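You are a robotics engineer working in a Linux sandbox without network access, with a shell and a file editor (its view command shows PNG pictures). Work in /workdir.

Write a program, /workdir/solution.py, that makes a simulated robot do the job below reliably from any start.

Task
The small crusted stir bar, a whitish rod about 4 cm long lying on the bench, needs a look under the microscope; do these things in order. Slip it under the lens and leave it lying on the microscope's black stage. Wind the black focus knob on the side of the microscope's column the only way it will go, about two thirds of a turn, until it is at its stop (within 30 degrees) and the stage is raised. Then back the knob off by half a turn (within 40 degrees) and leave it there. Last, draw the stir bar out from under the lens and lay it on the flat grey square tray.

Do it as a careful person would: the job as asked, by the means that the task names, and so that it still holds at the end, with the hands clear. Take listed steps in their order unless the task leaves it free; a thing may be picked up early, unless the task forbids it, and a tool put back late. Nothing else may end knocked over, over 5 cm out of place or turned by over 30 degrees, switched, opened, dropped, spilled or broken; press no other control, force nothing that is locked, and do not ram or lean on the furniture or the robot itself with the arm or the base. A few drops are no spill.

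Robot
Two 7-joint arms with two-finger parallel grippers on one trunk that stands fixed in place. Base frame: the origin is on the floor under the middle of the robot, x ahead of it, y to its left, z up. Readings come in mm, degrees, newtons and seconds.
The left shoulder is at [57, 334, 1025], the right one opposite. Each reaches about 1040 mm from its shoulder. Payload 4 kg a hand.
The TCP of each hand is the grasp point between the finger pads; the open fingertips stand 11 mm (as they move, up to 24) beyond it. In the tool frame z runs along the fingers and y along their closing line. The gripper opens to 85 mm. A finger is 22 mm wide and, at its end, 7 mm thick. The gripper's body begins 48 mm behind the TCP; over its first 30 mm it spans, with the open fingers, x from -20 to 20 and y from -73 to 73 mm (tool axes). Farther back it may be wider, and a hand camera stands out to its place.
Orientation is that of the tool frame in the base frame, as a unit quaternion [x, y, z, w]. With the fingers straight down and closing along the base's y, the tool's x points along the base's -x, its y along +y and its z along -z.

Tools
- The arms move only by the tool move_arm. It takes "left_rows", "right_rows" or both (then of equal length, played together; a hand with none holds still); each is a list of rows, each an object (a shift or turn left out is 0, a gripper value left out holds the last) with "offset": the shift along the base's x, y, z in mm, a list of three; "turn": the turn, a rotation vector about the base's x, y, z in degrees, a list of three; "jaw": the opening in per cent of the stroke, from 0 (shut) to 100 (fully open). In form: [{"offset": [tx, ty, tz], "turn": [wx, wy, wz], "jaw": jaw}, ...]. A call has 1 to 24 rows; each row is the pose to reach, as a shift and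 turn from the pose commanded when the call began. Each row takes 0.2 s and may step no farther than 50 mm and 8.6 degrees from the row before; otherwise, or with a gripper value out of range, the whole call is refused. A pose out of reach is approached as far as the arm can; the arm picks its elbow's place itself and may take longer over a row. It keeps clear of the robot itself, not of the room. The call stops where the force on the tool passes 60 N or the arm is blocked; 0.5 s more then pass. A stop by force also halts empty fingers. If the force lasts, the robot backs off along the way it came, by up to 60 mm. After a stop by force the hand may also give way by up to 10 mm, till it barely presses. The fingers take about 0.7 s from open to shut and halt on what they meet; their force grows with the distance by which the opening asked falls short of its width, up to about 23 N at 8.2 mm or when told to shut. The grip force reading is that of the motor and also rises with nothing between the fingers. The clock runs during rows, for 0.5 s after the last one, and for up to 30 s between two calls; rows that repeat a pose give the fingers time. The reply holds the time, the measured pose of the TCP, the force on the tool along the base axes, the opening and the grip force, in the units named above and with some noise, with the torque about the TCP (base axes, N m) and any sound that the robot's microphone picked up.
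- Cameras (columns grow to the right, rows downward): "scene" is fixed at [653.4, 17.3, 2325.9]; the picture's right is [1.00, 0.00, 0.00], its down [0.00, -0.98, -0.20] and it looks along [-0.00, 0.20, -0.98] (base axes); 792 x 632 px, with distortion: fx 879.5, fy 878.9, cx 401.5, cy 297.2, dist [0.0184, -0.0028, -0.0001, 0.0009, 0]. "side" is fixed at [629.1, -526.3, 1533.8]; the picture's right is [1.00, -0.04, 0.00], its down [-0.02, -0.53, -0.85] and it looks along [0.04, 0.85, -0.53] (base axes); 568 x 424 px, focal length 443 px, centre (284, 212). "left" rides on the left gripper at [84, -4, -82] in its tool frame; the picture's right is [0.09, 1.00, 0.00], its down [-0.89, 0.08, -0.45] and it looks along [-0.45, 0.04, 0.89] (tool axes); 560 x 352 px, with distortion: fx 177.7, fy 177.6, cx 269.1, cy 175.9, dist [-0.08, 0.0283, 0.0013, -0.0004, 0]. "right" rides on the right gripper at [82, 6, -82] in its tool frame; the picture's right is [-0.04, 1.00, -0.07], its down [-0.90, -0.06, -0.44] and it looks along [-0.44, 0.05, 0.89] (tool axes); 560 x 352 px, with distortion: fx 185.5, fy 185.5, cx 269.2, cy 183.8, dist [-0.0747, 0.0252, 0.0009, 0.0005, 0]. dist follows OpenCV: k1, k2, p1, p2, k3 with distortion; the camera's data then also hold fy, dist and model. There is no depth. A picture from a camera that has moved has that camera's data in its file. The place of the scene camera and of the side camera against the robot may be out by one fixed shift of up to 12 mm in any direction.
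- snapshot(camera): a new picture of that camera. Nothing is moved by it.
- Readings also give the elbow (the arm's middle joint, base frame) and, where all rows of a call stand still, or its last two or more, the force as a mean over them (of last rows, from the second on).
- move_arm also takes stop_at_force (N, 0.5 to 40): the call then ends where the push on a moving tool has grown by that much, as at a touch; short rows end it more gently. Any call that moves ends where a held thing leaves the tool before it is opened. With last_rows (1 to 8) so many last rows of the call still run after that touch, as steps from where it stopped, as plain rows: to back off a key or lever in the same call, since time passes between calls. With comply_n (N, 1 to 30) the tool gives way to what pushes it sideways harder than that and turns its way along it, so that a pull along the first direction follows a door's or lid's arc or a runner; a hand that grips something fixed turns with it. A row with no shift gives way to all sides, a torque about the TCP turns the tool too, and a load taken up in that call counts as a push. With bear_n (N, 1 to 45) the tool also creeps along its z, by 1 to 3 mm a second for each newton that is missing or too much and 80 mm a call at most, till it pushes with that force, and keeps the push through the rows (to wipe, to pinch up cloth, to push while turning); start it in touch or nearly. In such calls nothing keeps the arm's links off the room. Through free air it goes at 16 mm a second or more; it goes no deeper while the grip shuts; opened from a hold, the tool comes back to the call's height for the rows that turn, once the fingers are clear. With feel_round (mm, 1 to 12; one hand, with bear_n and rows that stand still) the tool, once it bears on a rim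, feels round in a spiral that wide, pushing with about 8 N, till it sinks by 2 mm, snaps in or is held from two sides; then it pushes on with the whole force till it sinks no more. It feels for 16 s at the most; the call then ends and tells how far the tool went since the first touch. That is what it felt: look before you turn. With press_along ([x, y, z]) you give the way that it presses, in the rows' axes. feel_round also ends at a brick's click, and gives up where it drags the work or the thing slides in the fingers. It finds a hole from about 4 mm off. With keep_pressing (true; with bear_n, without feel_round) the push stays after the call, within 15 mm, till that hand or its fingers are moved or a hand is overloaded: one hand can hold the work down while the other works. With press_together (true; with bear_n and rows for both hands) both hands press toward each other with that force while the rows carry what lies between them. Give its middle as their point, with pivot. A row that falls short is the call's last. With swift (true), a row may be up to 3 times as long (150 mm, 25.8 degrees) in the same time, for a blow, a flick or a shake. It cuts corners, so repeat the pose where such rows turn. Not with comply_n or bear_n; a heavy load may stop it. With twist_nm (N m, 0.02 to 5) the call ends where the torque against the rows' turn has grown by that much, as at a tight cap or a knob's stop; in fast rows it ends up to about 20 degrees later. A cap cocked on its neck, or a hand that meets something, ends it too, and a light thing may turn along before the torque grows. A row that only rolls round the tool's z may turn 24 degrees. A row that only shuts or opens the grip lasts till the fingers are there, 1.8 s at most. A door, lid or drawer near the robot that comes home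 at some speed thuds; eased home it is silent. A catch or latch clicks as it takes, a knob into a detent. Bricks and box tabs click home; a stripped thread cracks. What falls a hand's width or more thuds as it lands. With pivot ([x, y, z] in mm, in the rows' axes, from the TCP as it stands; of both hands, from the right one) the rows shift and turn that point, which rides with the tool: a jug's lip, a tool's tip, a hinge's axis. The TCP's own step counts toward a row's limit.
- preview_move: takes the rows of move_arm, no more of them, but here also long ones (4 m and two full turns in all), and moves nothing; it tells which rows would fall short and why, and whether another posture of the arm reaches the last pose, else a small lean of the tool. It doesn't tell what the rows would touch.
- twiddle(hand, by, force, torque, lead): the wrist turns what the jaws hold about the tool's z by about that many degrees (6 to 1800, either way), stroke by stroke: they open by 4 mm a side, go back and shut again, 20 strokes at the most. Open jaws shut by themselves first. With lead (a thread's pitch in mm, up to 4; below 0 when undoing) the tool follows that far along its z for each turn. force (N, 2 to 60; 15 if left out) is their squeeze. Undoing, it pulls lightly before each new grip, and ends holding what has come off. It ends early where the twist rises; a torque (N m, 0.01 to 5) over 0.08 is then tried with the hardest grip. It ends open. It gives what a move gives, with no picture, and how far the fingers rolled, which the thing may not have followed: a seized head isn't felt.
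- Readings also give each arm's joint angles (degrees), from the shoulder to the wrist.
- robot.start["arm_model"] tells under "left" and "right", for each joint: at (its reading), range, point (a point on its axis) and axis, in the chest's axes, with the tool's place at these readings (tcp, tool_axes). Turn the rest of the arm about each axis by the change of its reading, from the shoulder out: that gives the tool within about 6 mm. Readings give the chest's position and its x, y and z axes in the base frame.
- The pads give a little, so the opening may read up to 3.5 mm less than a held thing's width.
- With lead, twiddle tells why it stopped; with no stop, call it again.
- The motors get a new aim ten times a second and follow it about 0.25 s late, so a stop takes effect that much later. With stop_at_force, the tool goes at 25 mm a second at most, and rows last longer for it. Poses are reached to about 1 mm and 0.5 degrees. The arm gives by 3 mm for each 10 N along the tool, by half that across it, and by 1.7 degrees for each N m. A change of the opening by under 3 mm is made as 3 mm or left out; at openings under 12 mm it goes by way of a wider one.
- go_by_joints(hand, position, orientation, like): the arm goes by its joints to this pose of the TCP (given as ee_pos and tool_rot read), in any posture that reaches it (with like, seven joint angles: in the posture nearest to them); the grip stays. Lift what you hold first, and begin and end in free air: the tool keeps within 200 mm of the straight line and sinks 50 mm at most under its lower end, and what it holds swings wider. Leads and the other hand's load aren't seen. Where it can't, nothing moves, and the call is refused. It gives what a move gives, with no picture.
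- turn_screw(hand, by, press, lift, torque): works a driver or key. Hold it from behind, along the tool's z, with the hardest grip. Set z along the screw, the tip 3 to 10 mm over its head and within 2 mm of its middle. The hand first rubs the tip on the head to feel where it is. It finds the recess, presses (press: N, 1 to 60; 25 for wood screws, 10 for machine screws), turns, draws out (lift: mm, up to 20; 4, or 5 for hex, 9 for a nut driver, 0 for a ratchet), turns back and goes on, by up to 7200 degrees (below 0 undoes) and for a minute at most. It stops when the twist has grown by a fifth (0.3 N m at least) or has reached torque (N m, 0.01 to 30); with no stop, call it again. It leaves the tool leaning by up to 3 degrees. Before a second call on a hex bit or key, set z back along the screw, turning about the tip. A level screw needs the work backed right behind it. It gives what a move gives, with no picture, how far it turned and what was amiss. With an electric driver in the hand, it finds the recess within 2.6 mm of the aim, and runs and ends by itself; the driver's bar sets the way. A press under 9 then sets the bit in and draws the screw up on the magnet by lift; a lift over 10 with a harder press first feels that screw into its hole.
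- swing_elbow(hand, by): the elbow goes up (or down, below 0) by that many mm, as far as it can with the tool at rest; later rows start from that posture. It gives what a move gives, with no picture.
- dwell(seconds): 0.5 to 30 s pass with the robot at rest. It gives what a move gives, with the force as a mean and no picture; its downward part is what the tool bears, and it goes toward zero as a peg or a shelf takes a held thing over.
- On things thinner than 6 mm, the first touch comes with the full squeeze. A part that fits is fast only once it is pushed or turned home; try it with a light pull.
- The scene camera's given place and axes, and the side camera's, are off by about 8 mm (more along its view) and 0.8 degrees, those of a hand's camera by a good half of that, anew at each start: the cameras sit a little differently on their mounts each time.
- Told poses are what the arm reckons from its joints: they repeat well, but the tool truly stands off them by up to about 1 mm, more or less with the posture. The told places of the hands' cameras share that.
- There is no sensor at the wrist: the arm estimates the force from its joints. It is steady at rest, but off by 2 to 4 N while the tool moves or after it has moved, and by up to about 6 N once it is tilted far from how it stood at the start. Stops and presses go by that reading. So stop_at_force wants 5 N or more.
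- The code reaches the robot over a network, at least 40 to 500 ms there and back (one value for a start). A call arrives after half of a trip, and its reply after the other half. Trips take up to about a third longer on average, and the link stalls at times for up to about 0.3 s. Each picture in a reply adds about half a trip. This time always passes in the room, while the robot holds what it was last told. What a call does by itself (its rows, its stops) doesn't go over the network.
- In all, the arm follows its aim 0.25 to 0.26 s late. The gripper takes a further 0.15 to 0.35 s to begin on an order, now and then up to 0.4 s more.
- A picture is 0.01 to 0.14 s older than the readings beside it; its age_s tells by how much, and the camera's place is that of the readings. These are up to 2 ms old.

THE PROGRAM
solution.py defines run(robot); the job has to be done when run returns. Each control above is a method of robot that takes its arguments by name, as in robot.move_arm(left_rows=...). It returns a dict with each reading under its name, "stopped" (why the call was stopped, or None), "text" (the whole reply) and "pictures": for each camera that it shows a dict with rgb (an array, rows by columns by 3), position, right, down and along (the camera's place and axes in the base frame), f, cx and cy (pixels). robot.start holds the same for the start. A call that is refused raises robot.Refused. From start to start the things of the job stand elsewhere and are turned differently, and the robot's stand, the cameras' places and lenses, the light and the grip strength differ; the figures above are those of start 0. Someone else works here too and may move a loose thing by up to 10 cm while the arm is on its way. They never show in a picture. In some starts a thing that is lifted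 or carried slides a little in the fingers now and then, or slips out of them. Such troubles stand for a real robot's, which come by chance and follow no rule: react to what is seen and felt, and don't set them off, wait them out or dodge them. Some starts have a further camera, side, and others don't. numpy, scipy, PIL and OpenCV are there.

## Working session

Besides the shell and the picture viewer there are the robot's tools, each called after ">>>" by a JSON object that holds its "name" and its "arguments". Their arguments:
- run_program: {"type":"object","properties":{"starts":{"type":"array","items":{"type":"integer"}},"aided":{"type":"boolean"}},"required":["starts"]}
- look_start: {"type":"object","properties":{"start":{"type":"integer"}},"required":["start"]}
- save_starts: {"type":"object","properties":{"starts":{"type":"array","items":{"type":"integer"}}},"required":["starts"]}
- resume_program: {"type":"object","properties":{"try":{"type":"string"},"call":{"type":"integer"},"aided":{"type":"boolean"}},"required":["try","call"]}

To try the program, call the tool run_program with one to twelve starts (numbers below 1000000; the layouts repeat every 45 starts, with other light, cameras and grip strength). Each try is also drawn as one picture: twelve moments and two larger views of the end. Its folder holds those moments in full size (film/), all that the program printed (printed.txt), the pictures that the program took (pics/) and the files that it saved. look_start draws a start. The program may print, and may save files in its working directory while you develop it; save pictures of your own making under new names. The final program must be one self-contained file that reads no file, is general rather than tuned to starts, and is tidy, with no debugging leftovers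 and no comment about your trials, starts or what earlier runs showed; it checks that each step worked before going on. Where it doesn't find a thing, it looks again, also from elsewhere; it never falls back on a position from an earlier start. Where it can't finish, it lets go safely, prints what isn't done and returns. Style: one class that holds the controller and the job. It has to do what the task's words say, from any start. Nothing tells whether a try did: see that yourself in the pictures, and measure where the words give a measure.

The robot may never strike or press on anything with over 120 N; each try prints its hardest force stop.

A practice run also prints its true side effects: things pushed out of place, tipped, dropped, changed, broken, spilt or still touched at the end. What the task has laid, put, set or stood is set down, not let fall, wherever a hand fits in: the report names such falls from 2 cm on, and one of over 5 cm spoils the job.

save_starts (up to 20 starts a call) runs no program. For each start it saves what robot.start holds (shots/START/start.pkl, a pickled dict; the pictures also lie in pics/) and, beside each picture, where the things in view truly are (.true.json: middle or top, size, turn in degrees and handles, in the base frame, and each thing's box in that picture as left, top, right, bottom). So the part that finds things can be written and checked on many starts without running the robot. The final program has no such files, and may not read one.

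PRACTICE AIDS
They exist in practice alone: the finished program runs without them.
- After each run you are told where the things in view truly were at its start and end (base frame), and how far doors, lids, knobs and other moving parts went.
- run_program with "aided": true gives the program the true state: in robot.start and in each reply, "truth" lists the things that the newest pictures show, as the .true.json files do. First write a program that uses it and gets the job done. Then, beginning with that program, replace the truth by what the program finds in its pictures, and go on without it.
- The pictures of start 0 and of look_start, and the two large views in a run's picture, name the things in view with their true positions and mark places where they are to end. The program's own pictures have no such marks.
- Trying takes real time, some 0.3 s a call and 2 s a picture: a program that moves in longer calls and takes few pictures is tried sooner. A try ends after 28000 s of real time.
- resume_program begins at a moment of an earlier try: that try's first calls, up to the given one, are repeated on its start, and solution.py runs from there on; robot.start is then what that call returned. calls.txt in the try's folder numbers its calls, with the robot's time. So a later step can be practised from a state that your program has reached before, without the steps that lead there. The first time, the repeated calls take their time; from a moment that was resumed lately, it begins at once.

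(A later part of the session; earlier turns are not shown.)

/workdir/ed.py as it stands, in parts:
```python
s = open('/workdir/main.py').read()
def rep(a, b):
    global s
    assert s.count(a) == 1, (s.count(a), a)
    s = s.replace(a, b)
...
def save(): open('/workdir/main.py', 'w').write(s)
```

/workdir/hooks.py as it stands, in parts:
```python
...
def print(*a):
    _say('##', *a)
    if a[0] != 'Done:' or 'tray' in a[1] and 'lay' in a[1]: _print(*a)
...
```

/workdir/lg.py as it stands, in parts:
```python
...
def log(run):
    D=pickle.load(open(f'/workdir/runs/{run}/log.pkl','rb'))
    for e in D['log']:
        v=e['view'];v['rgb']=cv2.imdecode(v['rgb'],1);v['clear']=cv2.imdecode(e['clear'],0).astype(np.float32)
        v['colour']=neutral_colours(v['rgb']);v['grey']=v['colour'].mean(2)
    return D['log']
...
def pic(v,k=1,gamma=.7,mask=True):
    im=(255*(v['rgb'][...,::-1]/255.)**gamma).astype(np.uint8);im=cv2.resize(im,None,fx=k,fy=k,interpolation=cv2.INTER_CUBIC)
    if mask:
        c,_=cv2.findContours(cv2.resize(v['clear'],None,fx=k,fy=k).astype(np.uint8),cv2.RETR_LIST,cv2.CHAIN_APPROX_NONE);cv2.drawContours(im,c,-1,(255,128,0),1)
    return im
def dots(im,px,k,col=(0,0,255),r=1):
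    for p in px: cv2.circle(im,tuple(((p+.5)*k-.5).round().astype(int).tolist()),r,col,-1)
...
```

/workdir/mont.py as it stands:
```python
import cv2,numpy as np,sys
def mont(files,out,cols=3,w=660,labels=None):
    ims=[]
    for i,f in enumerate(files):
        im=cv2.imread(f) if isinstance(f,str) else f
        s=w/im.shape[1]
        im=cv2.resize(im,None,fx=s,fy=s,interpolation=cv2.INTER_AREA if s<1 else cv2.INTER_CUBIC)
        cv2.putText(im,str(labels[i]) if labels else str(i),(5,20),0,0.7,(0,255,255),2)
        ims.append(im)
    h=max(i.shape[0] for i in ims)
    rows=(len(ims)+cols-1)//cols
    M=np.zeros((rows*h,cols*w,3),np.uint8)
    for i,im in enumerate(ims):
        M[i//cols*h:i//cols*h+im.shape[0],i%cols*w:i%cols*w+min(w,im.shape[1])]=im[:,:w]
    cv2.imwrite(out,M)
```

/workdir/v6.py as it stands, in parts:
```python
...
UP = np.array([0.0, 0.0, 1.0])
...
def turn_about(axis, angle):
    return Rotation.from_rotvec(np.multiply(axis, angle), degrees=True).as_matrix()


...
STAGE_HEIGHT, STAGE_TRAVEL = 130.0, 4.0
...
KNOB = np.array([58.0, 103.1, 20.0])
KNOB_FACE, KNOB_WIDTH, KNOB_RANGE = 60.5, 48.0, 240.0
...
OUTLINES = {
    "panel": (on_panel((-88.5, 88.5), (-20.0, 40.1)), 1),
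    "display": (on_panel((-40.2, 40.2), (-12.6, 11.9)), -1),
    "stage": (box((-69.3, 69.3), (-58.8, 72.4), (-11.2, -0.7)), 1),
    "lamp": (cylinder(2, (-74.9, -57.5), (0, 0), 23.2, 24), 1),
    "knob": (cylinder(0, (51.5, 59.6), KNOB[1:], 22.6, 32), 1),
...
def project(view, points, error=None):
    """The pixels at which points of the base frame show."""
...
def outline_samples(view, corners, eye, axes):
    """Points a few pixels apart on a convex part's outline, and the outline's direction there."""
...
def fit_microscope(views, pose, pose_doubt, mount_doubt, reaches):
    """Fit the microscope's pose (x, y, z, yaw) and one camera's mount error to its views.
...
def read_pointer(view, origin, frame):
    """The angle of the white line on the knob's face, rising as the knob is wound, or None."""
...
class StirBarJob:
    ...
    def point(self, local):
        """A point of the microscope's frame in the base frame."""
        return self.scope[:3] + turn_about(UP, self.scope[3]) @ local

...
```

```bash
cd /workdir && cat tr.sh; grep -n "##" runs/017_start162/trace.txt; grep -n "fit_micro\|read_pointer\| stroke \|plan_strokes" runs/017_start162/trace.txt | cut -c1-170
```

```text
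#!/bin/bash
sed 's/put_under_lens\///; s/put_on_tray\///; s/wind_knob\///; s/back_knob_off\///; s/  */ /g; s/ T \[[^]]*\]//; s/\[ /[/g; s/ ([0-9.]*s)//; s/np.float64//g' runs/$1/trace.txt | cut -c1-${2:-190}
34:## Done: find the microscope
100:## Done: lay the stir bar under the lens
209:## Trying again: the knob doesn't follow the hand.
263:## Trying again: the microscope wasn't where it was expected.
297:## Done: wind the focus knob to its stop
354:## Done: back the knob off by half a turn
382:## Trying again: the fingers felt no surface where it should be.
428:## Done: lay the stir bar on the tray
8:  fit_microscope 1 [ 914.2  -11.7  986.2 -109.8] share 0.80 mount [0. 0. 0. 0. 0. 0.] (0.1s)
9:  fit_microscope 1 [ 914.2  -11.7  986.2 -109.8] share 0.80 mount [0. 0. 0. 0. 0. 0.] (0.1s)
10:  fit_microscope 1 [ 826.4  420.5 1051.8 -151. ] share 0.22 mount [0. 0. 0. 0. 0. 0.] (0.1s)
16:  fit_microscope 1 [ 897.7   -3.5  986.3 -109.9] share 0.90 mount [0. 0. 0. 0. 0. 0.] (0.1s)
17:  fit_microscope 1 [ 897.7   -3.5  986.3 -109.9] share 0.90 mount [0. 0. 0. 0. 0. 0.] (0.1s)
18:  fit_microscope 1 [ 897.7   -3.5  986.3 -109.9] share 0.90 mount [0. 0. 0. 0. 0. 0.] (0.1s)
25:  fit_microscope 4 [ 896.5   -4.8  985.1 -109.9] share 0.93 mount [ 3.6  1.6  0.5  0.  -0.3  0. ] (0.3s)
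31:  fit_microscope 1 [ 896.5   -4.8  985.1 -109.9] share 0.96 mount [-2.2  9.2  4.7  1.6  0.2 -0.1] (0.1s)
33:  fit_microscope 1 [ 896.5   -4.8  985.1 -109.9] share 0.88 mount [ 3.3  3.3 -0.6 -0.2  0.   0. ] (0.1s)
89:  fit_microscope 1 [ 896.1   -4.8  985.3 -109.9] share 0.75 mount [ 3.6  1.6  0.5  0.  -0.3  0. ] (0.0s)
112:  fit_microscope 1 [ 900.5   -4.8  982.8 -110.5] share 0.93 mount [0. 0. 0. 0. 0. 0.] (0.1s)
113:  fit_microscope 1 [ 900.5   -4.8  982.8 -110.5] share 0.93 mount [0. 0. 0. 0. 0. 0.] (0.1s)
114:  fit_microscope 1 [ 900.5   -4.8  982.8 -110.5] share 0.93 mount [0. 0. 0. 0. 0. 0.] (0.1s)
121:  fit_microscope 4 [ 897.3   -6.6  986.2 -110.4] share 0.95 mount [ 3.   2.9 -3.5  0.4 -0.1 -0.1] (0.3s)
122:  plan_strokes (19, [-16, 24]) (0.3s)
132:  fit_microscope 1 [ 898.5  -10.8  988.5 -110.8] share 0.72 mount [ 3.   2.9 -3.5  0.4 -0.1 -0.1] (0.1s)
137:  read_pointer (334.0, None) (0.0s)
142:  read_pointer (20.0, None) (0.0s)
143:  stroke asked 234 wound 46 stalls 0 (0.1s)
146:  read_pointer (18.0, None) (0.0s)
151:  read_pointer (60.0, None) (0.0s)
152:  stroke asked 188 wound 86 stalls 0 (0.1s)
155:  read_pointer (58.0, None) (0.0s)
160:  read_pointer (96.0, None) (0.0s)
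161:  stroke asked 148 wound 122 stalls 0 (0.1s)
164:  read_pointer (94.0, None) (0.0s)
169:  read_pointer (128.0, None) (0.0s)
170:  stroke asked 112 wound 154 stalls 0 (0.1s)
173:  read_pointer (130.0, None) (0.0s)
178:  read_pointer (162.0, None) (0.0s)
179:  stroke asked 80 wound 188 stalls 0 (0.1s)
182:  read_pointer (164.0, None) (0.0s)
187:  read_pointer (198.0, None) (0.0s)
188:  stroke asked 46 wound 224 stalls 0 (0.1s)
191:  read_pointer (200.0, None) (0.0s)
196:  read_pointer (200.0, None) (0.0s)
197:  stroke asked 14 wound 226 stalls 1 (0.1s)
200:  read_pointer (200.0, None) (0.0s)
205:  read_pointer (200.0, None) (0.0s)
206:  stroke asked 14 wound 226 stalls 2 (0.1s)
218:  fit_microscope 1 [ 894.5   -5.9  990.8 -110.4] share 0.78 mount [ 3.   2.9 -3.5  0.4 -0.1 -0.1] (0.1s)
219:  fit_microscope 1 [ 894.5   -5.9  990.8 -110.4] share 0.78 mount [ 3.   2.9 -3.5  0.4 -0.1 -0.1] (0.1s)
220:  fit_microscope 1 [ 894.5   -5.9  990.8 -110.4] share 0.78 mount [ 3.   2.9 -3.5  0.4 -0.1 -0.1] (0.1s)
227:  fit_microscope 4 [ 894.1   -6.1  990.3 -110.3] share 0.78 mount [ 5.5  2.5 -3.8  0.2 -0.5  0. ] (0.4s)
228:  plan_strokes (19, [-16, 24]) (0.2s)
237:  fit_microscope 1 [ 898.5   -5.1  991.4 -110.1] share 0.32 mount [ 5.5  2.5 -3.8  0.2 -0.5  0. ] (0.1s)
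243:  fit_microscope 1 [ 896.5   -4.7  985.3 -109.9] share 0.97 mount [-2.2  9.2  4.7  1.6  0.2 -0.1] (0.1s)
244:  fit_microscope 1 [ 896.5   -4.7  985.3 -109.9] share 0.97 mount [-2.2  9.2  4.7  1.6  0.2 -0.1] (0.1s)
245:  fit_microscope 1 [ 896.5   -4.7  985.4 -109.9] share 0.97 mount [-2.2  9.2  4.7  1.6  0.2 -0.1] (0.1s)
253:  fit_microscope 1 [ 894.    -6.   990.1 -110.3] share 0.80 mount [ 5.5  2.5 -3.8  0.2 -0.5  0. ] (0.1s)
254:  fit_microscope 1 [ 894.    -6.   990.1 -110.3] share 0.80 mount [ 5.5  2.5 -3.8  0.2 -0.5  0. ] (0.1s)
255:  fit_microscope 1 [ 894.    -6.   990.1 -110.3] share 0.80 mount [ 5.5  2.5 -3.8  0.2 -0.5  0. ] (0.1s)
262:  fit_microscope 4 [ 894.2   -6.3  990.4 -110.3] share 0.76 mount [ 5.6  2.3 -3.8  0.2 -0.5  0.1] (0.4s)
266:  fit_microscope 1 [ 893.9   -6.5  990.2 -110.4] share 0.81 mount [ 5.6  2.3 -3.8  0.2 -0.5  0.1] (0.1s)
267:  fit_microscope 1 [ 893.9   -6.5  990.2 -110.4] share 0.81 mount [ 5.6  2.3 -3.8  0.2 -0.5  0.1] (0.1s)
268:  fit_microscope 1 [ 893.9   -6.5  990.2 -110.4] share 0.81 mount [ 5.6  2.3 -3.8  0.2 -0.5  0.1] (0.1s)
275:  fit_microscope 4 [ 893.3   -6.2  990.5 -110.3] share 0.78 mount [ 5.7  2.8 -4.5  0.2 -0.5  0.1] (0.4s)
276:  plan_strokes (19, [-16, 24]) (0.2s)
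285:  fit_microscope 1 [ 897.3  -11.8  987.5 -110.8] share 0.45 mount [ 5.7  2.8 -4.5  0.2 -0.5  0.1] (0.1s)
290:  read_pointer (214.0, None) (0.0s)
295:  read_pointer (214.0, None) (0.0s)
296:  stroke asked 14 wound 240 stalls 3 (0.1s)
300:  read_pointer (214.0, None) (0.0s)
305:  read_pointer (190.0, None) (0.0s)
306:  stroke asked -180 wound 216 stalls 0 (0.1s)
309:  read_pointer (186.0, None) (0.0s)
314:  read_pointer (154.0, None) (0.0s)
315:  stroke asked -156 wound 180 stalls 0 (0.1s)
318:  read_pointer (152.0, None) (0.0s)
323:  read_pointer (110.0, None) (0.0s)
324:  stroke asked -120 wound 136 stalls 0 (0.1s)
327:  read_pointer (108.0, None) (0.0s)
332:  read_pointer (52.0, None) (0.0s)
333:  stroke asked -76 wound 78 stalls 0 (0.1s)
336:  read_pointer (52.0, None) (0.0s)
341:  read_pointer (24.0, None) (0.0s)
342:  stroke asked -18 wound 50 stalls 0 (0.0s)
345:  read_pointer (26.0, None) (0.0s)
350:  read_pointer (40.0, None) (0.0s)
351:  stroke asked 10 wound 66 stalls 0 (0.0s)
368:  fit_microscope 1 [ 896.    -4.9  986.8 -109.9] share 0.84 mount [ 3.6  1.6  0.5  0.  -0.3  0. ] (0.0s)
369:  fit_microscope 1 [ 896.    -4.9  986.7 -109.9] share 0.84 mount [ 3.6  1.6  0.5  0.  -0.3  0. ] (0.1s)
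370:  fit_microscope 1 [ 896.    -4.9  986.7 -109.9] share 0.84 mount [ 3.6  1.6  0.5  0.  -0.3  0. ] (0.1s)
391:  fit_microscope 1 [ 895.9   -4.8  986.3 -110. ] share 0.89 mount [ 3.6  1.6  0.5  0.  -0.3  0. ] (0.1s)
392:  fit_microscope 1 [ 895.9   -4.8  986.3 -110. ] share 0.89 mount [ 3.6  1.6  0.5  0.  -0.3  0. ] (0.1s)
393:  fit_microscope 1 [ 895.9   -4.8  986.3 -110. ] share 0.89 mount [ 3.6  1.6  0.5  0.  -0.3  0. ] (0.1s)
```

```bash
cd /workdir && sed -n 1178,1299p main.py
```

```text
        self.attempt(advance)

    # ------------------------------------------------------------ the focus knob

    def knob_pose(self, slant, turn, back=0.0):
        """The right tool's pose that pinches the knob's rim aslant, turned about the knob's axis."""
        c, s, _ = direction(slant)
        axes = turn_about(UP, self.scope[3]) @ turn_about([-1, 0, 0], turn) @ [[s, 0, -c], [c, 0, s], [0, -1, 0]]
        return self.point(KNOB) - axes @ [-6, 0, fingertip(KNOB_WIDTH) - 6 + back], axes

    def plan_strokes(self):
        """Choose the slant at which the hand can turn farthest about the knob's axis."""
        bodies = [body for name, body in MICROSCOPE.items() if name not in ("knob", "stem")] + [RAISED_STAGE]

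        def fits(slant, turn):
            pose = self.knob_pose(slant, turn)
            return self.posture("right", *pose, nods=[1]) is not None and all(
                gap(self.local(self.hand_cloud(*pose, opening)), bodies) > 3 for opening in (KNOB_WIDTH, KNOB_OPENING))

        options = []
        for slant in range(16, 61, 3):
            runs = itertools.groupby(range(-16, 50, 4), functools.partial(fits, slant))
            sweeps = [list(turns) for good, turns in runs if good]
            options += [(np.ptp(turns) - slant / 2, slant, turns[0], turns[-1]) for turns in sweeps if len(turns) > 3]
        if not options:
            raise RuntimeError("the focus knob is out of reach")
        _, self.slant, *self.sweep = max(options)

    def reach_knob(self):
        """Bring the open right hand round the knob."""
        self.park(["left"])
        if not self.survey("right"):
            raise RuntimeError("the right hand doesn't see the microscope well")
        self.plan_strokes()
        turn = np.mean(self.sweep)
        self.travel("right", *self.knob_pose(self.slant, turn, 130), nods=[1])
        self.set_jaws("right", KNOB_OPENING)
        self.check_microscope("right")
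        self.enter("right", *self.knob_pose(self.slant, turn, 30))
        self.enter("right", *self.knob_pose(self.slant, turn))
        self.turn = turn

    def leave_knob(self):
        self.turn = None
        self.set_jaws("right", KNOB_OPENING)
        self.withdraw("right")

    def read_knob(self, turned):
        """How far the knob is wound after the hand has turned it so; its pointer, if seen, has the last word."""
        self.wound += turned
        angle = read_pointer(self.look("right"), self.scope[:3], turn_about(UP, self.scope[3]))
        if angle is not None:
            if self.pointer is None:
                self.pointer = angle - self.wound
            error = wrap(angle - self.pointer - self.wound)
            self.wound += error if abs(error) < 60 else 0.0
        return self.wound

    def stroke(self, angle):
        """Pinch the knob, turn it by up to this angle, let go, and see whether it followed."""
        low, high = self.sweep
        angle = np.clip(angle, low - high, high - low)
        begin, axis, wound = (low + high - angle) / 2, -direction(self.scope[3]), self.wound
        turns = np.linspace(self.turn, begin, int(abs(begin - self.turn) / 5) + 2)
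        poses = [self.knob_pose(self.slant, turn) for turn in turns[1:]]
        if self.follow("right", poses) or not self.is_at("right", *poses[-1]):
            raise RuntimeError("the right hand was held up at the knob")
        before = self.read_knob(0.0)
        if abs(before - wound) > 18:
            raise RuntimeError("an open finger dragged the knob")
        self.set_jaws("right", 0)
        if abs(self.opening("right") - KNOB_WIDTH) > 6:
            raise RuntimeError("the fingers missed the knob")
        (tcp, axes), knob = self.pose("right"), self.point(KNOB)
        turns = [turn_about(axis, part) for part in np.linspace(0, angle, int(abs(angle) / 3) + 3)[1:]]
        self.follow("right", [(knob + turn @ (tcp - knob), turn @ axes) for turn in turns], twist_nm=0.7)
        turned = turn_vector(self.pose("right")[1] @ axes.T) @ axis
        self.turn = begin + turned
        self.set_jaws("right", KNOB_OPENING)
        self.stalls = self.stalls + 1 if (self.read_knob(turned) - before) / angle < 0.3 else 0

    def work_knob(self, next_angle):
        """Turn the knob stroke by stroke for as long as next_angle asks for one."""
        def advance():
            try:
                if self.turn is None:
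                    self.reach_knob()
                for _ in range(40):
                    angle = next_angle()
                    if angle is None:
                        return True
                    self.stroke(angle)
                    if self.stalls == 2:
                        break
                raise RuntimeError("the knob doesn't follow the hand")
            except RuntimeError:
                self.leave_knob()
                raise

        self.stalls = 0
        self.attempt(advance)

    def wind_knob(self):
        def next_angle(way):
            to_go = KNOB_RANGE - way * self.wound
            is_at_stop = self.stalls >= (1 if to_go < 12 else 3) or to_go < -60
            return None if is_at_stop else way * max(to_go - 6, 14)

        for way in (1, -1):
            self.work_knob(functools.partial(next_angle, way))
            if way * self.wound > 40:
                return
        raise RuntimeError("the focus knob won't turn")

    def back_knob_off(self):
        goal = self.wound - 180 * np.sign(self.wound)
        self.work_knob(lambda: goal - self.wound if abs(goal - self.wound) > 8 else None)
        self.leave_knob()


def run(robot):
    StirBarJob(robot).run()
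```

```bash
cd /workdir && sed -n 84,146p main.py; sed -n 270,358p main.py
```

```text
        legs = [np.linspace(a, b, int(np.abs(b - a)[:6].max() / 55) + 2)[1:]
                for a, b in itertools.pairwise([start, *detour, goal])]
        yield np.vstack([start] + legs)


# ---------------------------------------------------------------- the shapes of things

def on_panel(xs, ups, heights=(0.0,)):
    """Points of the microscope's sloping front panel."""
    c, s, _ = direction(28.6)
    return box(xs, ups, heights) @ np.array([[1, 0, 0], [0, c, s], [0, -s, c]]) + [0, -103.6, -95.6]


STAGE_HEIGHT, STAGE_TRAVEL = 130.0, 4.0
BLUE_KEY, RED_SWITCH = np.array([-68, -106.5, -91.0]), np.array([72, -107, -91.0])
KNOB = np.array([58.0, 103.1, 20.0])
KNOB_FACE, KNOB_WIDTH, KNOB_RANGE = 60.5, 48.0, 240.0
BAR_LENGTH, BAR_WIDTH = 38.0, 8.0
TRAY_SIDE, TRAY_HEIGHT = 120.0, 4.0
UPPER_ARM, FOREARM, HAND_LENGTH = 420.8, 314.3, 309.5
FINGER_WIDTH, FULLY_OPEN, KNOB_OPENING = 22.0, 85.0, 64.0
SEARCH_HALF, MAP_HALF, MAP_STEP = 600.0, 860.0, 4.0
ATTEMPTS = 12
# Views of the microscope: distance before the lens, height over the stage, tilt and roll.
SURVEY = [(260, 60, 28, 0), (200, 50, 20, 60), (180, 10, 0, 0), (200, 50, 20, -60)]

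# A hold on the bar: across it or by its ends, the fingers' tilt, how far they end short of its middle,
# and how much wider than it they open.
Grip = collections.namedtuple("Grip", "width tilt short play", defaults=[16.0])
LOW_GRIP = Grip(BAR_WIDTH, 28, 4)
GRIPS = [Grip(BAR_WIDTH, tilt, short) for tilt in (28, 21, 15) for short in (4, 8, 12)]
GRIPS += [Grip(BAR_LENGTH, tilt, -2) for tilt in (28, 21, 15)]
GRIPS += [Grip(width, tilt, short) for width in (BAR_WIDTH, BAR_LENGTH)
          for tilt, short in ((45, 0), (60, 2), (75, 6), (89, 11))]
# One finger bears on the bar to draw it out from behind the lens, which has room between the two.
RAKES = [Grip(width, tilt, -5, 0.0) for width in (40.0, 52.0) for tilt in (12, 16, 20)]

MICROSCOPE = {name: faces(corners) for name, corners in {
    "base": prism(95, [(-127, -130), (-127, -107), (-67, -75), (145, -75), (145, -130)]),
    "key": on_panel((-82, -54), (-16, 16), (0, 10)),
    "switch": on_panel((58, 84), (-16, 16), (0, 10)),
    "stage": box((-70, 70), (-59, 73), (-12, 0)),
    "column": box((-36, 36), (72, 136), (-75, 200)),
    "head": box((-33, 33), (-28, 100), (140, 200)),
    "screen": box((-112, 112), (5, 55), (190, 330)),
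    "turret": cylinder(2, (100, 140), (0, 10), 33),
    "objectives": box((-45, 45), (12, 55), (62, 105)),
    "lens": np.vstack([cylinder(2, (36,), (0, 0), 8), cylinder(2, (100,), (0, 0), 12)]),
    "stem": cylinder(0, (36, 50), KNOB[1:], 12),
    "knob": cylinder(0, (51, 61), KNOB[1:], 24),
}.items()}
RAISED_STAGE = faces(box((-70, 70), (-59, 73), (-12, STAGE_TRAVEL)))

# Convex parts with a clear outline: their corners, and 1 if darker than the surround, else -1.
OUTLINES = {
    "panel": (on_panel((-88.5, 88.5), (-20.0, 40.1)), 1),
    "display": (on_panel((-40.2, 40.2), (-12.6, 11.9)), -1),
    "stage": (box((-69.3, 69.3), (-58.8, 72.4), (-11.2, -0.7)), 1),
    "lamp": (cylinder(2, (-74.9, -57.5), (0, 0), 23.2, 24), 1),
    "knob": (cylinder(0, (51.5, 59.6), KNOB[1:], 22.6, 32), 1),
}




def outline_samples(view, corners, eye, axes):
    """Points a few pixels apart on a convex part's outline, and the outline's direction there."""
    local = (corners - eye) @ axes
    if local[:, 2].min() < 20:
        return np.empty((0, 3)), np.empty((0, 3))
    flat = view["f"] * local[:, :2] / local[:, 2:]
    ring = cv2.convexHull(flat.astype(np.float32), returnPoints=False).ravel()
    points, ways = [], []
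    for a, b in zip(ring, np.roll(ring, -1)):
        n = int(np.clip(np.linalg.norm(flat[b] - flat[a]) / 3 - 1, 1, 24))
        way = corners[b] - corners[a]
        points += [corners[a] + way * (k + 1) / (n + 1) for k in range(n)]
        ways += [way / np.linalg.norm(way)] * n
    return np.array(points), np.array(ways)


def hidden_by(body, eye, points, margin=2.0):
    """Which points lie behind or inside a convex body, seen from eye."""
    slope = (points - eye) @ body[:, :3].T + 1e-9
    cut = (margin - body[:, :3] @ eye - body[:, 3]) / slope
    enter, leave = np.where(slope < 0, cut, 0).max(1), np.where(slope > 0, cut, 1).min(1)
    return enter < leave


def nearest_edges(view, points, ways, polarity, reach):
    """Search across an expected outline for the picture's edge: pixels, normals, and which exist."""
    pixels = project(view, points)
    along = project(view, points + 0.1 * ways) - pixels
    normals = along[:, ::-1] * [1, -1] * polarity / (np.linalg.norm(along, axis=1, keepdims=True) + 1e-12)
    steps = np.arange(-reach - 2, reach + 2.1, 0.25)
    profile = sample(view["grey"], pixels[:, None] + steps[:, None] * normals[:, None])
    rise = 4 * gaussian_filter1d(profile, 2.5, axis=1, order=1)
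    peak = rise[:, 8:-8].argmax(1) + 8
    before, top, after = (rise[np.arange(len(peak)), peak + k] for k in (-1, 0, 1))
    shift = steps[peak] + 0.125 * (before - after) / np.minimum(before - 2 * top + after, -1e-6)
    return pixels + shift[:, None] * normals, normals, top >= np.maximum(np.maximum(before, after), 5.0)


# ---------------------------------------------------------------- finding things

def microscope_edges(view, pose, reach):
    """Model points, the edge pixels found for them, their normals, and how many were sought."""
    origin, frame = pose[:3], turn_about(UP, pose[3])
    eye, axes = camera_pose(view)
    eye, axes = (eye - origin) @ frame, frame.T @ axes
    found, sought = [], 0
    for name, (corners, polarity) in OUTLINES.items():
        points, ways = outline_samples(view, corners, eye, axes)
        shown = sample(view["clear"], project(view, points @ frame.T + origin)) > 0.99
        for other in MICROSCOPE.keys() - {name, "base", "key", "switch"}:
            shown &= ~hidden_by(MICROSCOPE[other], eye, eye + 0.97 * (points - eye))
        points, ways = points[shown], ways[shown]
        pixels, normals, real = nearest_edges(view, points @ frame.T + origin, ways @ frame.T, polarity, reach)
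        found.append((points[real], pixels[real], normals[real]))
        sought += len(points)
    return [np.vstack(column) for column in zip(*found)] + [sought]


def fit_microscope(views, pose, pose_doubt, mount_doubt, reaches):
    """Fit the microscope's pose (x, y, z, yaw) and one camera's mount error to its views.

    The doubts tell by how many mm each may be out. The mount is corrected in place.
    Gives the pose and the share of the outlines that the pictures bear out.
    """
    mount = views[0]["mount"]
    spread = np.concatenate([pose_doubt * np.array([1, 1, 1, 0.2]),
                             mount_doubt * np.array([1, 1, 1.5, 0.12, 0.12, 0.12]), np.full(3 * len(views), 0.3)])
    given, change = np.concatenate([pose, mount, np.zeros(3 * len(views))]), np.zeros(len(spread))

    def misses(change):
        state, parts = given + change * spread, []
        for view, wobble, (points, pixels, normals, _) in zip(views, state[10:].reshape(-1, 3), edges):
            shown = project(view, points @ turn_about(UP, state[3]).T + state[:3] + wobble, state[4:10])
            parts.append(((shown - pixels) * normals).sum(1))
        return np.concatenate(parts)

    def costs(change, scale):
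        miss = misses(change)
        return np.append(np.sign(miss) * scale * np.sqrt(np.log1p((miss / scale) ** 2)), 0.6 * change)

    for reach in reaches:
        edges = [microscope_edges(view, pose, reach) for view in views]
        change = least_squares(costs, change, args=(max(0.3, reach / 5),), max_nfev=12).x
        pose, mount[:], _ = np.split(given + change * spread, [4, 10])
    return pose, np.sum(np.abs(misses(change)) < 0.8) / max(sum(sought for *_, sought in edges), 60)
```

```bash
cd /workdir && sed -n 481,561p main.py; sed -n 720,850p main.py
```

```text
def read_pointer(view, origin, frame):
    """The angle of the white line on the knob's face, rising as the knob is wound, or None."""
    angles = np.arange(0, 360, 2.0)
    ways = np.array([[0, -c, s] for c, s, _ in map(direction, angles)])[:, None]
    line = [KNOB_FACE, *KNOB[1:]] + np.arange(8, 19.0)[:, None] * ways
    left, middle, right = (
        sample(view["grey"], project(view, (line + aside * np.cross(ways, [1, 0, 0])) @ frame.T + origin))
        for aside in (-3.5, 0, 3.5))
    ridge = gaussian_filter1d(np.median(middle - np.maximum(left, right), axis=1).clip(0), 1.5, mode="wrap")
    return float(angles[ridge.argmax()]) if ridge.max() > 5 else None


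# ---------------------------------------------------------------- the controller and the job

class StirBarJob:
    def __init__(self, robot):
        self.robot = robot
        self.readings = dict(robot.start)
        self.arms = robot.start["arm_model"]
        self.chest = np.array(robot.start["chest position"])
        self.mounts = {camera: np.zeros(6) for camera in robot.start["pictures"]}
        self.room_cameras = sorted(self.mounts.keys() - HANDS.keys())
        self.way_back = {hand: [] for hand in HANDS}
        self.commanded = {}     # each tool's commanded pose, where that may differ from the measured one
        self.scope = None       # the microscope's x, y, z and yaw
        self.edge = None        # the bench's front edge
        self.overview = None    # the latest scene picture with both arms out of the way
        self.cells = None       # the places of a map's cells on the bench
        self.heights = None     # how high things may stand on them
        self.leeway = None      # how far they are from bulky things and from what is out of sight
        self.tray = None        # the middle of its floor and its heading
        self.bar = None         # the point under its middle and its heading, while known
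        self.last_seen = None   # where to look for the bar first
        self.hand = None        # the hand that handles the bar
        self.grip = None        # how the bar is held, if it is
        self.taken_from = None  # where the held bar lay, and the hand's heading there
        self.laid = False       # whether the bar was set down since it was last taken up
        self.mishaps = []       # the tool's poses where it met something unforeseen
        self.slant = None       # how far the fingers lean off the knob's axis
        self.sweep = None       # between which angles the hand can turn about that axis
        self.turn = None        # the hand's present angle about that axis
        self.pointer = None     # the angle of the knob's pointer before it was wound
        self.wound = 0.0        # how far the knob has turned
        self.stalls = 0         # strokes in a row that didn't turn it

    def run(self):
        steps = [
            ("find the microscope", self.get_bearings),
            ("lay the stir bar under the lens", self.put_under_lens),
            ("wind the focus knob to its stop", self.wind_knob),
            ("back the knob off by half a turn", self.back_knob_off),
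            ("lay the stir bar on the tray", self.put_on_tray),
        ]
        try:
            while steps:
                steps[0][1]()
                print("Done:", steps.pop(0)[0])
        except RuntimeError as trouble:
            print(f"Giving up: {trouble}. Not done: {'; '.join(name for name, _ in steps)}.")
        try:
            self.attempt(self.clear_hands)
        except RuntimeError as trouble:
            print(f"Giving up: {trouble}. Not done: take the hands clear.")

    def clear_hands(self):
        self.put_down()
        self.park()
        return True

    def attempt(self, advance):
        """Repeat a part of the job, also after setbacks, until it reports that it is done."""
        for _ in range(ATTEMPTS):
            try:
                if advance():
                    return
            except RuntimeError as setback:
                print(f"Trying again: {setback}.")
        raise RuntimeError("too many setbacks")

    # ------------------------------------------------------------ moving

    # ------------------------------------------------------------ looking

    def point(self, local):
        """A point of the microscope's frame in the base frame."""
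        return self.scope[:3] + turn_about(UP, self.scope[3]) @ local

    def local(self, points):
        return (points - self.scope[:3]) @ turn_about(UP, self.scope[3])

    def on_bench(self, point):
        return np.array([point[0], point[1], self.scope[2] - STAGE_HEIGHT])

    def under_lens(self):
        return self.point([0, 0, STAGE_TRAVEL * abs(self.wound) / KNOB_RANGE])

    def is_on_stage(self, point):
        return gap(self.local(point[None]), [MICROSCOPE["stage"]]) < 35

    def inset(self, points):
        """How far points lie behind the bench's front edge."""
        return points @ self.edge[0] - self.edge[1]

    def look(self, camera):
        """A new picture, with the robot's own parts marked as not clear."""
        if camera in HANDS:
            self.call("dwell", seconds=0.5)
        self.call("snapshot", camera=camera)
        view = dict(self.readings["pictures"][camera], mount=self.mounts[camera])
        view["colour"] = neutral_colours(view["rgb"])
        view["grey"] = view["colour"].mean(2)
        clear = np.pad(np.ones(view["grey"][1:-1, 1:-1].shape, np.float32), 1)
        for hand in [camera] if camera in HANDS else HANDS:
            tcp, axes = self.pose(hand)
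            parts = [part @ axes.T + tcp for part in hand_parts(self.opening(hand))]
            if hand == camera:
                parts = parts[:11]
            else:
                joints = [self.shoulder(hand), self.readings[f"{hand}_elbow"], tcp - HAND_LENGTH * axes[:, 2]]
                cubes = [box(*[(-48, 48)] * 3) + joint for joint in joints]
                parts += [np.vstack(cubes[:2]), np.vstack(cubes[1:])]
            for part in parts:
                cv2.fillConvexPoly(clear, cv2.convexHull(project(view, part).astype(np.int32)), 0)
        view["clear"] = cv2.erode(clear, np.ones((7, 7)))
        return view

    def spot_microscope(self, view):
        """Take the microscope's pose from one picture; tells whether it shows there."""
        guesses = guess_microscope(view) + ([] if self.scope is None else [self.scope])
        fits = [fit_microscope([view], guess, 60, 0, (10, 5, 3, 2, 2)) for guess in guesses]
        pose, share = max(fits, key=lambda fit: fit[1], default=(None, 0))
        if share > 0.5:
            self.scope = pose
        return share > 0.5

    def vantages(self):
        """Pictures of the bench: from the room's cameras first, then from the hands."""
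        yield from map(self.look, self.room_cameras)
        for hand, side in HANDS.items():
            for heading in (15 * side, -25 * side):
                self.travel(hand, self.shoulder(hand) + 520 * direction(heading) + 120 * UP, attitude(heading, 35))
                view = self.look(hand)
                self.park([hand])
                yield view

    def find_microscope(self):
        self.park()
        if not any(map(self.spot_microscope, self.vantages())):
            raise RuntimeError("the microscope is nowhere to be seen")

    def survey_poses(self, hand):
        """Poses that show the microscope to a hand from several angles, on the side that suits its arm."""
        def poses(heading):
            return [(self.scope[:3] - back * direction(heading) + height * UP,
                     attitude(heading, tilt) @ turn_about(UP, roll * HANDS[hand]))
                    for back, height, tilt, roll in SURVEY]

        def strain(heading):
            postures = [self.posture(hand, *pose) for pose in poses(heading)]
            return max(np.inf if joints is None else abs(joints[3] - 90) for joints in postures)

        front = self.scope[3] + 90
        to_arm = wrap(heading_of(self.scope[:3] - self.shoulder(hand)) - front)
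        return poses(min(front + np.linspace(0, to_arm, 7), key=strain))

    def survey(self, hand):
        """Fix the microscope's pose and the mount of the hand's camera; tells whether they fit."""
        self.travel(hand, *self.survey_poses(hand)[0])
        views = [self.look(hand)]
        if not self.spot_microscope(views[0]):
            self.find_microscope()
            return False
        for pose in self.survey_poses(hand)[1:]:
            self.travel(hand, *pose)
            views.append(self.look(hand))
        self.scope, share = fit_microscope(views, self.scope, 20, 4, (10, 7, 4, 2, 2))
        return share > 0.55

    def check_microscope(self, hand):
        """A close picture of the microscope; if that has been shifted, it is surveyed anew."""
        view = self.look(hand)
        pose, share = fit_microscope([view], self.scope, 3, 0, (8, 4, 2, 2))
        rivals = [fit_microscope([view], guess, 60, 0, (10, 5, 3, 2, 2)) for guess in guess_microscope(view)]
        poses = [pose] + [other for other, other_share in rivals if other_share > share + 0.15]
        if share < 0.35 or np.linalg.norm(np.subtract(poses, self.scope), axis=1).max() > 8:
            self.find_microscope()
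            self.attempt(lambda: self.survey(hand))
            raise RuntimeError("the microscope wasn't where it was expected")
        return view

    def able_hands(self):
        """The hands that can work at the microscope."""
        return [hand for hand in HANDS
                if hand == self.hand or all(self.posture(hand, *pose) is not None for pose in self.survey_poses(hand))]

    def use_hand(self, hand):
        self.park()
        self.attempt(lambda: self.survey(hand))
        self.hand = hand

    def get_bearings(self):
        self.find_microscope()
        before = self.point([0, -300, 0])
        self.use_hand(min(HANDS, key=lambda hand: np.linalg.norm(before - self.shoulder(hand)) - 50 * HANDS[hand]))
        self.park()
        for view in map(self.look, self.room_cameras):
            if fit_microscope([view], self.scope, 0, 10, (20, 12, 6, 3, 2, 2))[1] < 0.5:
                view["mount"][:] = 0
            self.edge = self.edge or find_bench_edge(view, self.on_bench(self.scope))
        self.edge = self.edge or (direction(heading_of(self.scope)), np.linalg.norm(self.scope[:2]) - 450)

    def is_in_the_open(self, view, points):
```

```bash
cd /workdir && cat lg.py; sed -n 186,208p runs/017_start162/trace.txt | sed 's/  */ /g' | cut -c1-220
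```

```text
import pickle,cv2,numpy as np,main
from main import *
from mont import mont
np.set_printoptions(precision=2,suppress=True,linewidth=200)
def log(run):
    D=pickle.load(open(f'/workdir/runs/{run}/log.pkl','rb'))
    for e in D['log']:
        v=e['view'];v['rgb']=cv2.imdecode(v['rgb'],1);v['clear']=cv2.imdecode(e['clear'],0).astype(np.float32)
        v['colour']=neutral_colours(v['rgb']);v['grey']=v['colour'].mean(2)
    return D['log']
def maps(run): return pickle.load(open(f'/workdir/runs/{run}/log.pkl','rb'))['maps']
def pic(v,k=1,gamma=.7,mask=True):
    im=(255*(v['rgb'][...,::-1]/255.)**gamma).astype(np.uint8);im=cv2.resize(im,None,fx=k,fy=k,interpolation=cv2.INTER_CUBIC)
    if mask:
        c,_=cv2.findContours(cv2.resize(v['clear'],None,fx=k,fy=k).astype(np.uint8),cv2.RETR_LIST,cv2.CHAIN_APPROX_NONE);cv2.drawContours(im,c,-1,(255,128,0),1)
    return im
def dots(im,px,k,col=(0,0,255),r=1):
    for p in px: cv2.circle(im,tuple(((p+.5)*k-.5).round().astype(int).tolist()),r,col,-1)
def sheet(run,idx,cols=3,w=660,flip=True):
    L=log(run);ims=[]
    for i in idx:
        im=pic(L[i]['view'],2)
        ims.append(im[::-1,::-1].copy() if False else im)
    mont(ims,'my/v.png',cols,w,[f"{i} {L[i]['tag'][-30:]}" for i in idx])
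 look 34 right wind_knob/stroke/read_knob
 read_pointer (198.0, None) (0.0s)
 stroke asked 46 wound 224 stalls 0 (0.1s)
 324.2 r wind_knob/stroke [ 968.7 -112.8 1006.9] F [ 0.2 -2.4 -0.5] T [0.01, 0.25, 0.37] w 64.0 q [ -4 80 -10 28 -96 52 27] ez 1096 
 look 35 right wind_knob/stroke/read_knob
 read_pointer (200.0, None) (0.0s)
 327.2 r wind_knob/stroke/set_jaws [ 968.7 -113.1 1007.6] F [ 0.2 -4.8 1. ] T [-0.01, 0.32, 0.57] w 46.0 q [ -4 80 -10 28 -96 52 27] ez 1097 
 330.1 r wind_knob/stroke [ 966.8 -115.5 1007.7] F [-9.3 -8.5 2.8] T [-0.2, 0.37, 0.48] w 43.6 q [ -4 78 -8 29 -92 52 9] ez 1111 
 332.3 r wind_knob/stroke/set_jaws [ 966.7 -115.5 1007.6] F [-0.6 -4.1 1.8] T [-0.09, 0.55, 0.53] w 64.4 q [ -4 78 -8 29 -92 52 9] ez 1112 
 look 36 right wind_knob/stroke/read_knob
 read_pointer (200.0, None) (0.0s)
 stroke asked 14 wound 226 stalls 1 (0.1s)
 335.4 r wind_knob/stroke [ 968.9 -111.9 1006.9] F [-0.1 -3.8 2.6] T [-0.34, 0.57, 0.64] w 64.4 q [ -4 80 -11 28 -95 52 27] ez 1096 
 look 37 right wind_knob/stroke/read_knob
 read_pointer (200.0, None) (0.0s)
 339.3 r wind_knob/stroke/set_jaws [ 968.9 -112.6 1007.9] F [ 0.1 -2.9 3.5] T [-0.23, 0.53, 0.53] w 46.4 q [ -4 80 -11 28 -95 52 27] ez 1097 
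 342.5 r wind_knob/stroke [ 967.2 -115.1 1007.8] F [-7.3 -8.4 4.1] T [-0.34, 0.48, 0.74] w 44.0 q [ -4 78 -8 28 -91 52 8] ez 1111 
 344.7 r wind_knob/stroke/set_jaws [ 967.1 -115.2 1007.7] F [ 0.7 -4.3 3. ] T [-0.2, 0.67, 0.56] w 64.8 q [ -4 78 -8 28 -91 52 8] ez 1111 
 look 38 right wind_knob/stroke/read_knob
 read_pointer (200.0, None) (0.0s)
 stroke asked 14 wound 226 stalls 2 (0.1s)
 347.2 r wind_knob/leave_knob/withdraw/move [ 949.4 -135. 1007. ] F [ 1.4 -4. 0.6] T [-0.08, 0.5, 0.8] w 64.8 q [ -7 75 -12 38 -95 53 24] ez 1132 
 350.4 r wind_knob/leave_knob/withdraw/move [ 886.4 -213.2 1009.6] F [ 0.2 -4.3 1.8] T [-0.08, 0.75, 0.57] w 64.8 q [-17 67 -14 59 -96 59 36] ez 1189 
```

```bash
cd /workdir && export OMP_NUM_THREADS=1 OPENBLAS_NUM_THREADS=1 && cat > t13.py <<'E'
from lg import *
import sys
L=log('017_start162');ims=[];lab=[]
idx=[i for i,e in enumerate(L) if e['tag'].endswith('read_knob')]
for i in [idx[k] for k in (0,1,3,5,7,9,11,12,16,19,23,25)]:
    e=L[i];v=e['view'];k=5;im=pic(v,k,.6,False);s=e['scope'];F=turn_about(UP,s[3])
    ring=np.array([[KNOB_FACE,KNOB[1]+22.6*np.cos(a),KNOB[2]+22.6*np.sin(a)] for a in np.linspace(0,6.28,24)]+[[KNOB_FACE,*KNOB[1:]]])
    px=project(v,ring@F.T+s[:3]);dots(im,px,k,r=2);c=(px[-1]*k).astype(int)
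    ims.append(im[max(c[1]-280,0):c[1]+280,c[0]-300:c[0]+300]);lab.append(str(i))
mont(ims,'my/v.png',4,400,lab)
E
python t13.py
```

```text
(no output)
```

View /workdir/my/v.png

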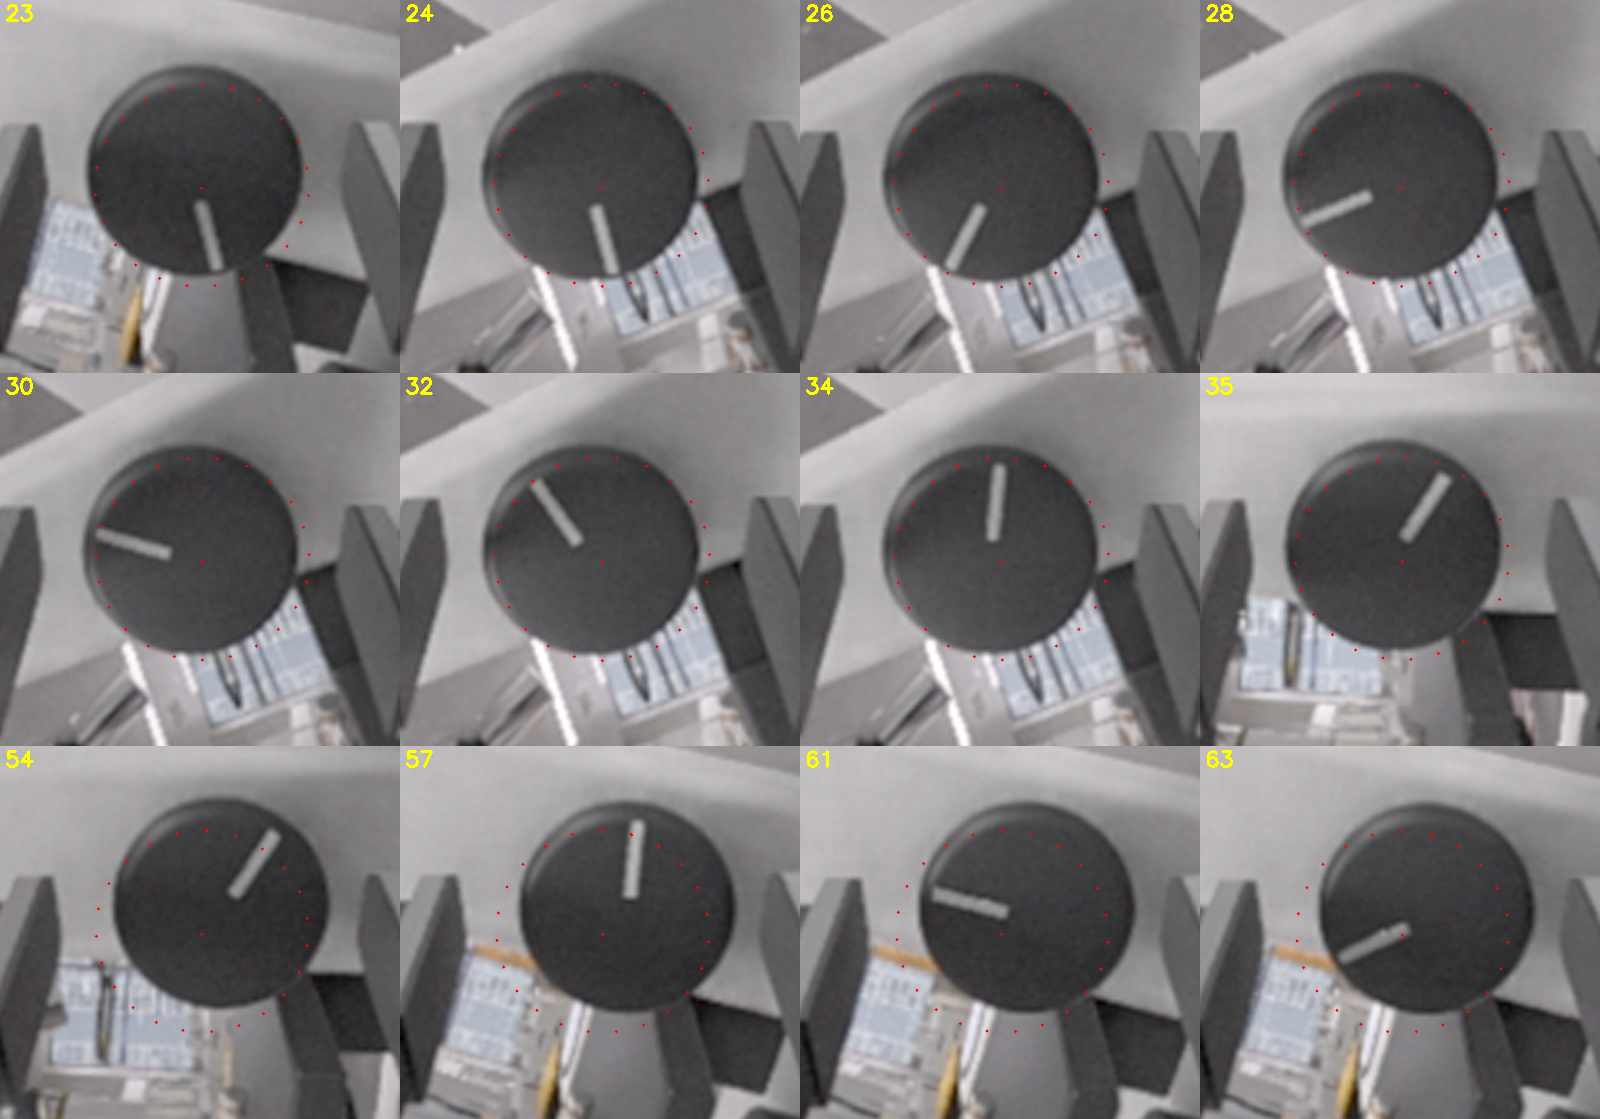

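```bash
cd /workdir && export OMP_NUM_THREADS=1 OPENBLAS_NUM_THREADS=1 && cat ed.py && python - <<'E'
from ed import *
rep('''        points, ways = outline_samples(view, corners, eye, axes)
        shown =''','''        points, ways = outline_samples(view, corners + view["stage_rise"] * (name == "stage") * UP, eye, axes)
        shown =''')
rep('''mount=self.mounts[camera])
''','''mount=self.mounts[camera], stage_rise=self.stage_rise())
''')
rep('''    def under_lens(self):
        return self.point([0, 0, STAGE_TRAVEL * abs(self.wound) / KNOB_RANGE])
''','''    def stage_rise(self):
        return STAGE_TRAVEL * min(abs(self.wound) / KNOB_RANGE, 1.0)

    def under_lens(self):
        return self.point(self.stage_rise() * UP)
''')
save()
E
sed -i "s/v\['colour'\]=neutral/v.setdefault('stage_rise',0.);v['colour']=neutral/" lg.py
cat > t14.py <<'E'
from lg import *
import sys,glob,os
ALL=dict(main.OUTLINES)
runs=[os.path.basename(os.path.dirname(p)) for p in sorted(glob.glob('runs/01[137]_*/log.pkl'))]
for r in runs:
    L=log(r);out={0:[],1:[],2:[]};sh=[];off=[]
    a0=None;w=0
    for e in L:
        if not e['tag'].endswith('read_knob'): continue
        v=e['view'];s=e['scope'];v['stage_rise']=4*w/240
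        out[0].append(read_pointer(v,s[:3],turn_about(UP,s[3])))
        main.OUTLINES.clear();main.OUTLINES.update(ALL)
        p,share=fit_microscope([v],s,5,0,(14,7,3,2));out[1].append(read_pointer(v,p[:3],turn_about(UP,p[3])))
        main.OUTLINES.clear();main.OUTLINES['knob']=ALL['knob']
        p,share=fit_microscope([v],s,5,0,(14,7,3,2));out[2].append(read_pointer(v,p[:3],turn_about(UP,p[3])));sh.append(share)
        off.append((p[:3]+turn_about(UP,p[3])@KNOB-s[:3])@turn_about(UP,s[3])-KNOB)
        a0=a0 or out[2][0];w=(out[2][-1]-a0+30)%360-30
    if not sh: continue
    txt=''
    for k in out:
        a=np.array([np.nan if x is None else x for x in out[k]]);b=(a-a[0]+30)%360-30
        txt+=' | first %.0f max %.0f end %.0f jump %.0f'%(a[0],np.nanmax(b),b[-1],np.nanmax(np.abs(b[2::2]-b[1:-1:2])))
    print(r[4:],txt,'share %.2f'%min(sh),np.array(off[0]).round(1))
E
python t14.py
```

```text
s = open('/workdir/main.py').read()
def rep(a, b):
    global s
    assert s.count(a) == 1, (s.count(a), a)
    s = s.replace(a, b)
def between(a, b, new):
    global s
    assert s.count(a) == 1, (s.count(a), a)
    i = s.index(a); j = s.index(b, i + len(a))
    s = s[:i] + new + s[j:]
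def save(): open('/workdir/main.py', 'w').write(s)
start109  | first 330 max 236 end 54 jump 2 | first 328 max 244 end 52 jump 2 | first 330 max 240 end 52 jump 2 share 0.47 [2.8 2.5 1.1]
start115  | first 332 max 236 end 62 jump 4 | first 330 max 242 end 62 jump 4 | first 330 max 242 end 62 jump 4 share 0.37 [2.1 1.4 1. ]
start123  | first 328 max 244 end 60 jump 4 | first 330 max 242 end 60 jump 2 | first 330 max 240 end 60 jump 2 share 0.40 [1.8 1.3 0. ]
start90  | first 330 max 238 end 58 jump 2 | first 330 max 240 end 56 jump 2 | first 330 max 238 end 56 jump 2 share 0.52 [3.7 0.8 0.2]
start97  | first 328 max 238 end 56 jump 2 | first 330 max 242 end 50 jump 2 | first 330 max 240 end 50 jump 2 share 0.48 [2.2 2.3 0.7]
start137  | first 332 max 236 end 56 jump 2 | first 330 max 242 end 52 jump 2 | first 330 max 240 end 54 jump 2 share 0.43 [1.9 1.8 0.9]
start140  | first 326 max 244 end 64 jump 2 | first 328 max 246 end 62 jump 2 | first 330 max 242 end 60 jump 2 share 0.45 [ 2.8  2.6 -0.1]
start143  | first 332 max 234 end 54 jump 4 | first 330 max 242 end 52 jump 2 | first 330 max 242 end 52 jump 2 share 0.43 [2.3 1.5 1.3]
start148  | first 328 max 242 end 68 jump 2 | first 328 max 244 end 64 jump 2 | first 330 max 242 end 62 jump 2 share 0.45 [2.  2.  0.6]
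start149  | first 332 max 236 end 60 jump 2 | first 330 max 242 end 58 jump 2 | first 330 max 242 end 58 jump 2 share 0.53 [3.2 1.2 1.1]
start157  | first 328 max 240 end 64 jump 2 | first 330 max 240 end 60 jump 2 | first 330 max 240 end 60 jump 2 share 0.48 [2.5 2.  0.3]
start162  | first 334 max 164 end 122 jump 80 | first 330 max 170 end 118 jump 84 | first 330 max 168 end 118 jump 86 share 0.43 [2.2 2.5 2.3]
start163  | first 332 max 236 end 60 jump 2 | first 330 max 242 end 60 jump 2 | first 330 max 240 end 60 jump 2 share 0.47 [1.9 1.  0.9]
start165  | first 326 max 248 end 64 jump 4 | first 328 max 244 end 62 jump 2 | first 330 max 242 end 60 jump 2 share 0.40 [ 2.3  1.6 -0.5]
start173  | first 330 max 238 end 64 jump 2 | first 330 max 242 end 62 jump 2 | first 330 max 240 end 62 jump 2 share 0.47 [2.3 1.9 0.7]
start162  | first 334 max 240 end 66 jump 14 | first 330 max 242 end 68 jump 2 | first 330 max 242 end 68 jump 2 share 0.50 [2.1 2.4 2.4]
start165  | first 326 max 248 end 66 jump 2 | first 328 max 246 end 66 jump 2 | first 330 max 242 end 64 jump 2 share 0.42 [ 2.2  1.6 -0.6]
start90  | first 330 max 236 end 56 jump 2 | first 330 max 238 end 54 jump 2 | first 330 max 238 end 54 jump 2 share 0.52 [3.8 1.1 0.3]
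start97  | first 326 max 242 end 68 jump 2 | first 330 max 242 end 60 jump 2 | first 330 max 240 end 60 jump 2 share 0.50 [2.7 2.4 0.4]
```

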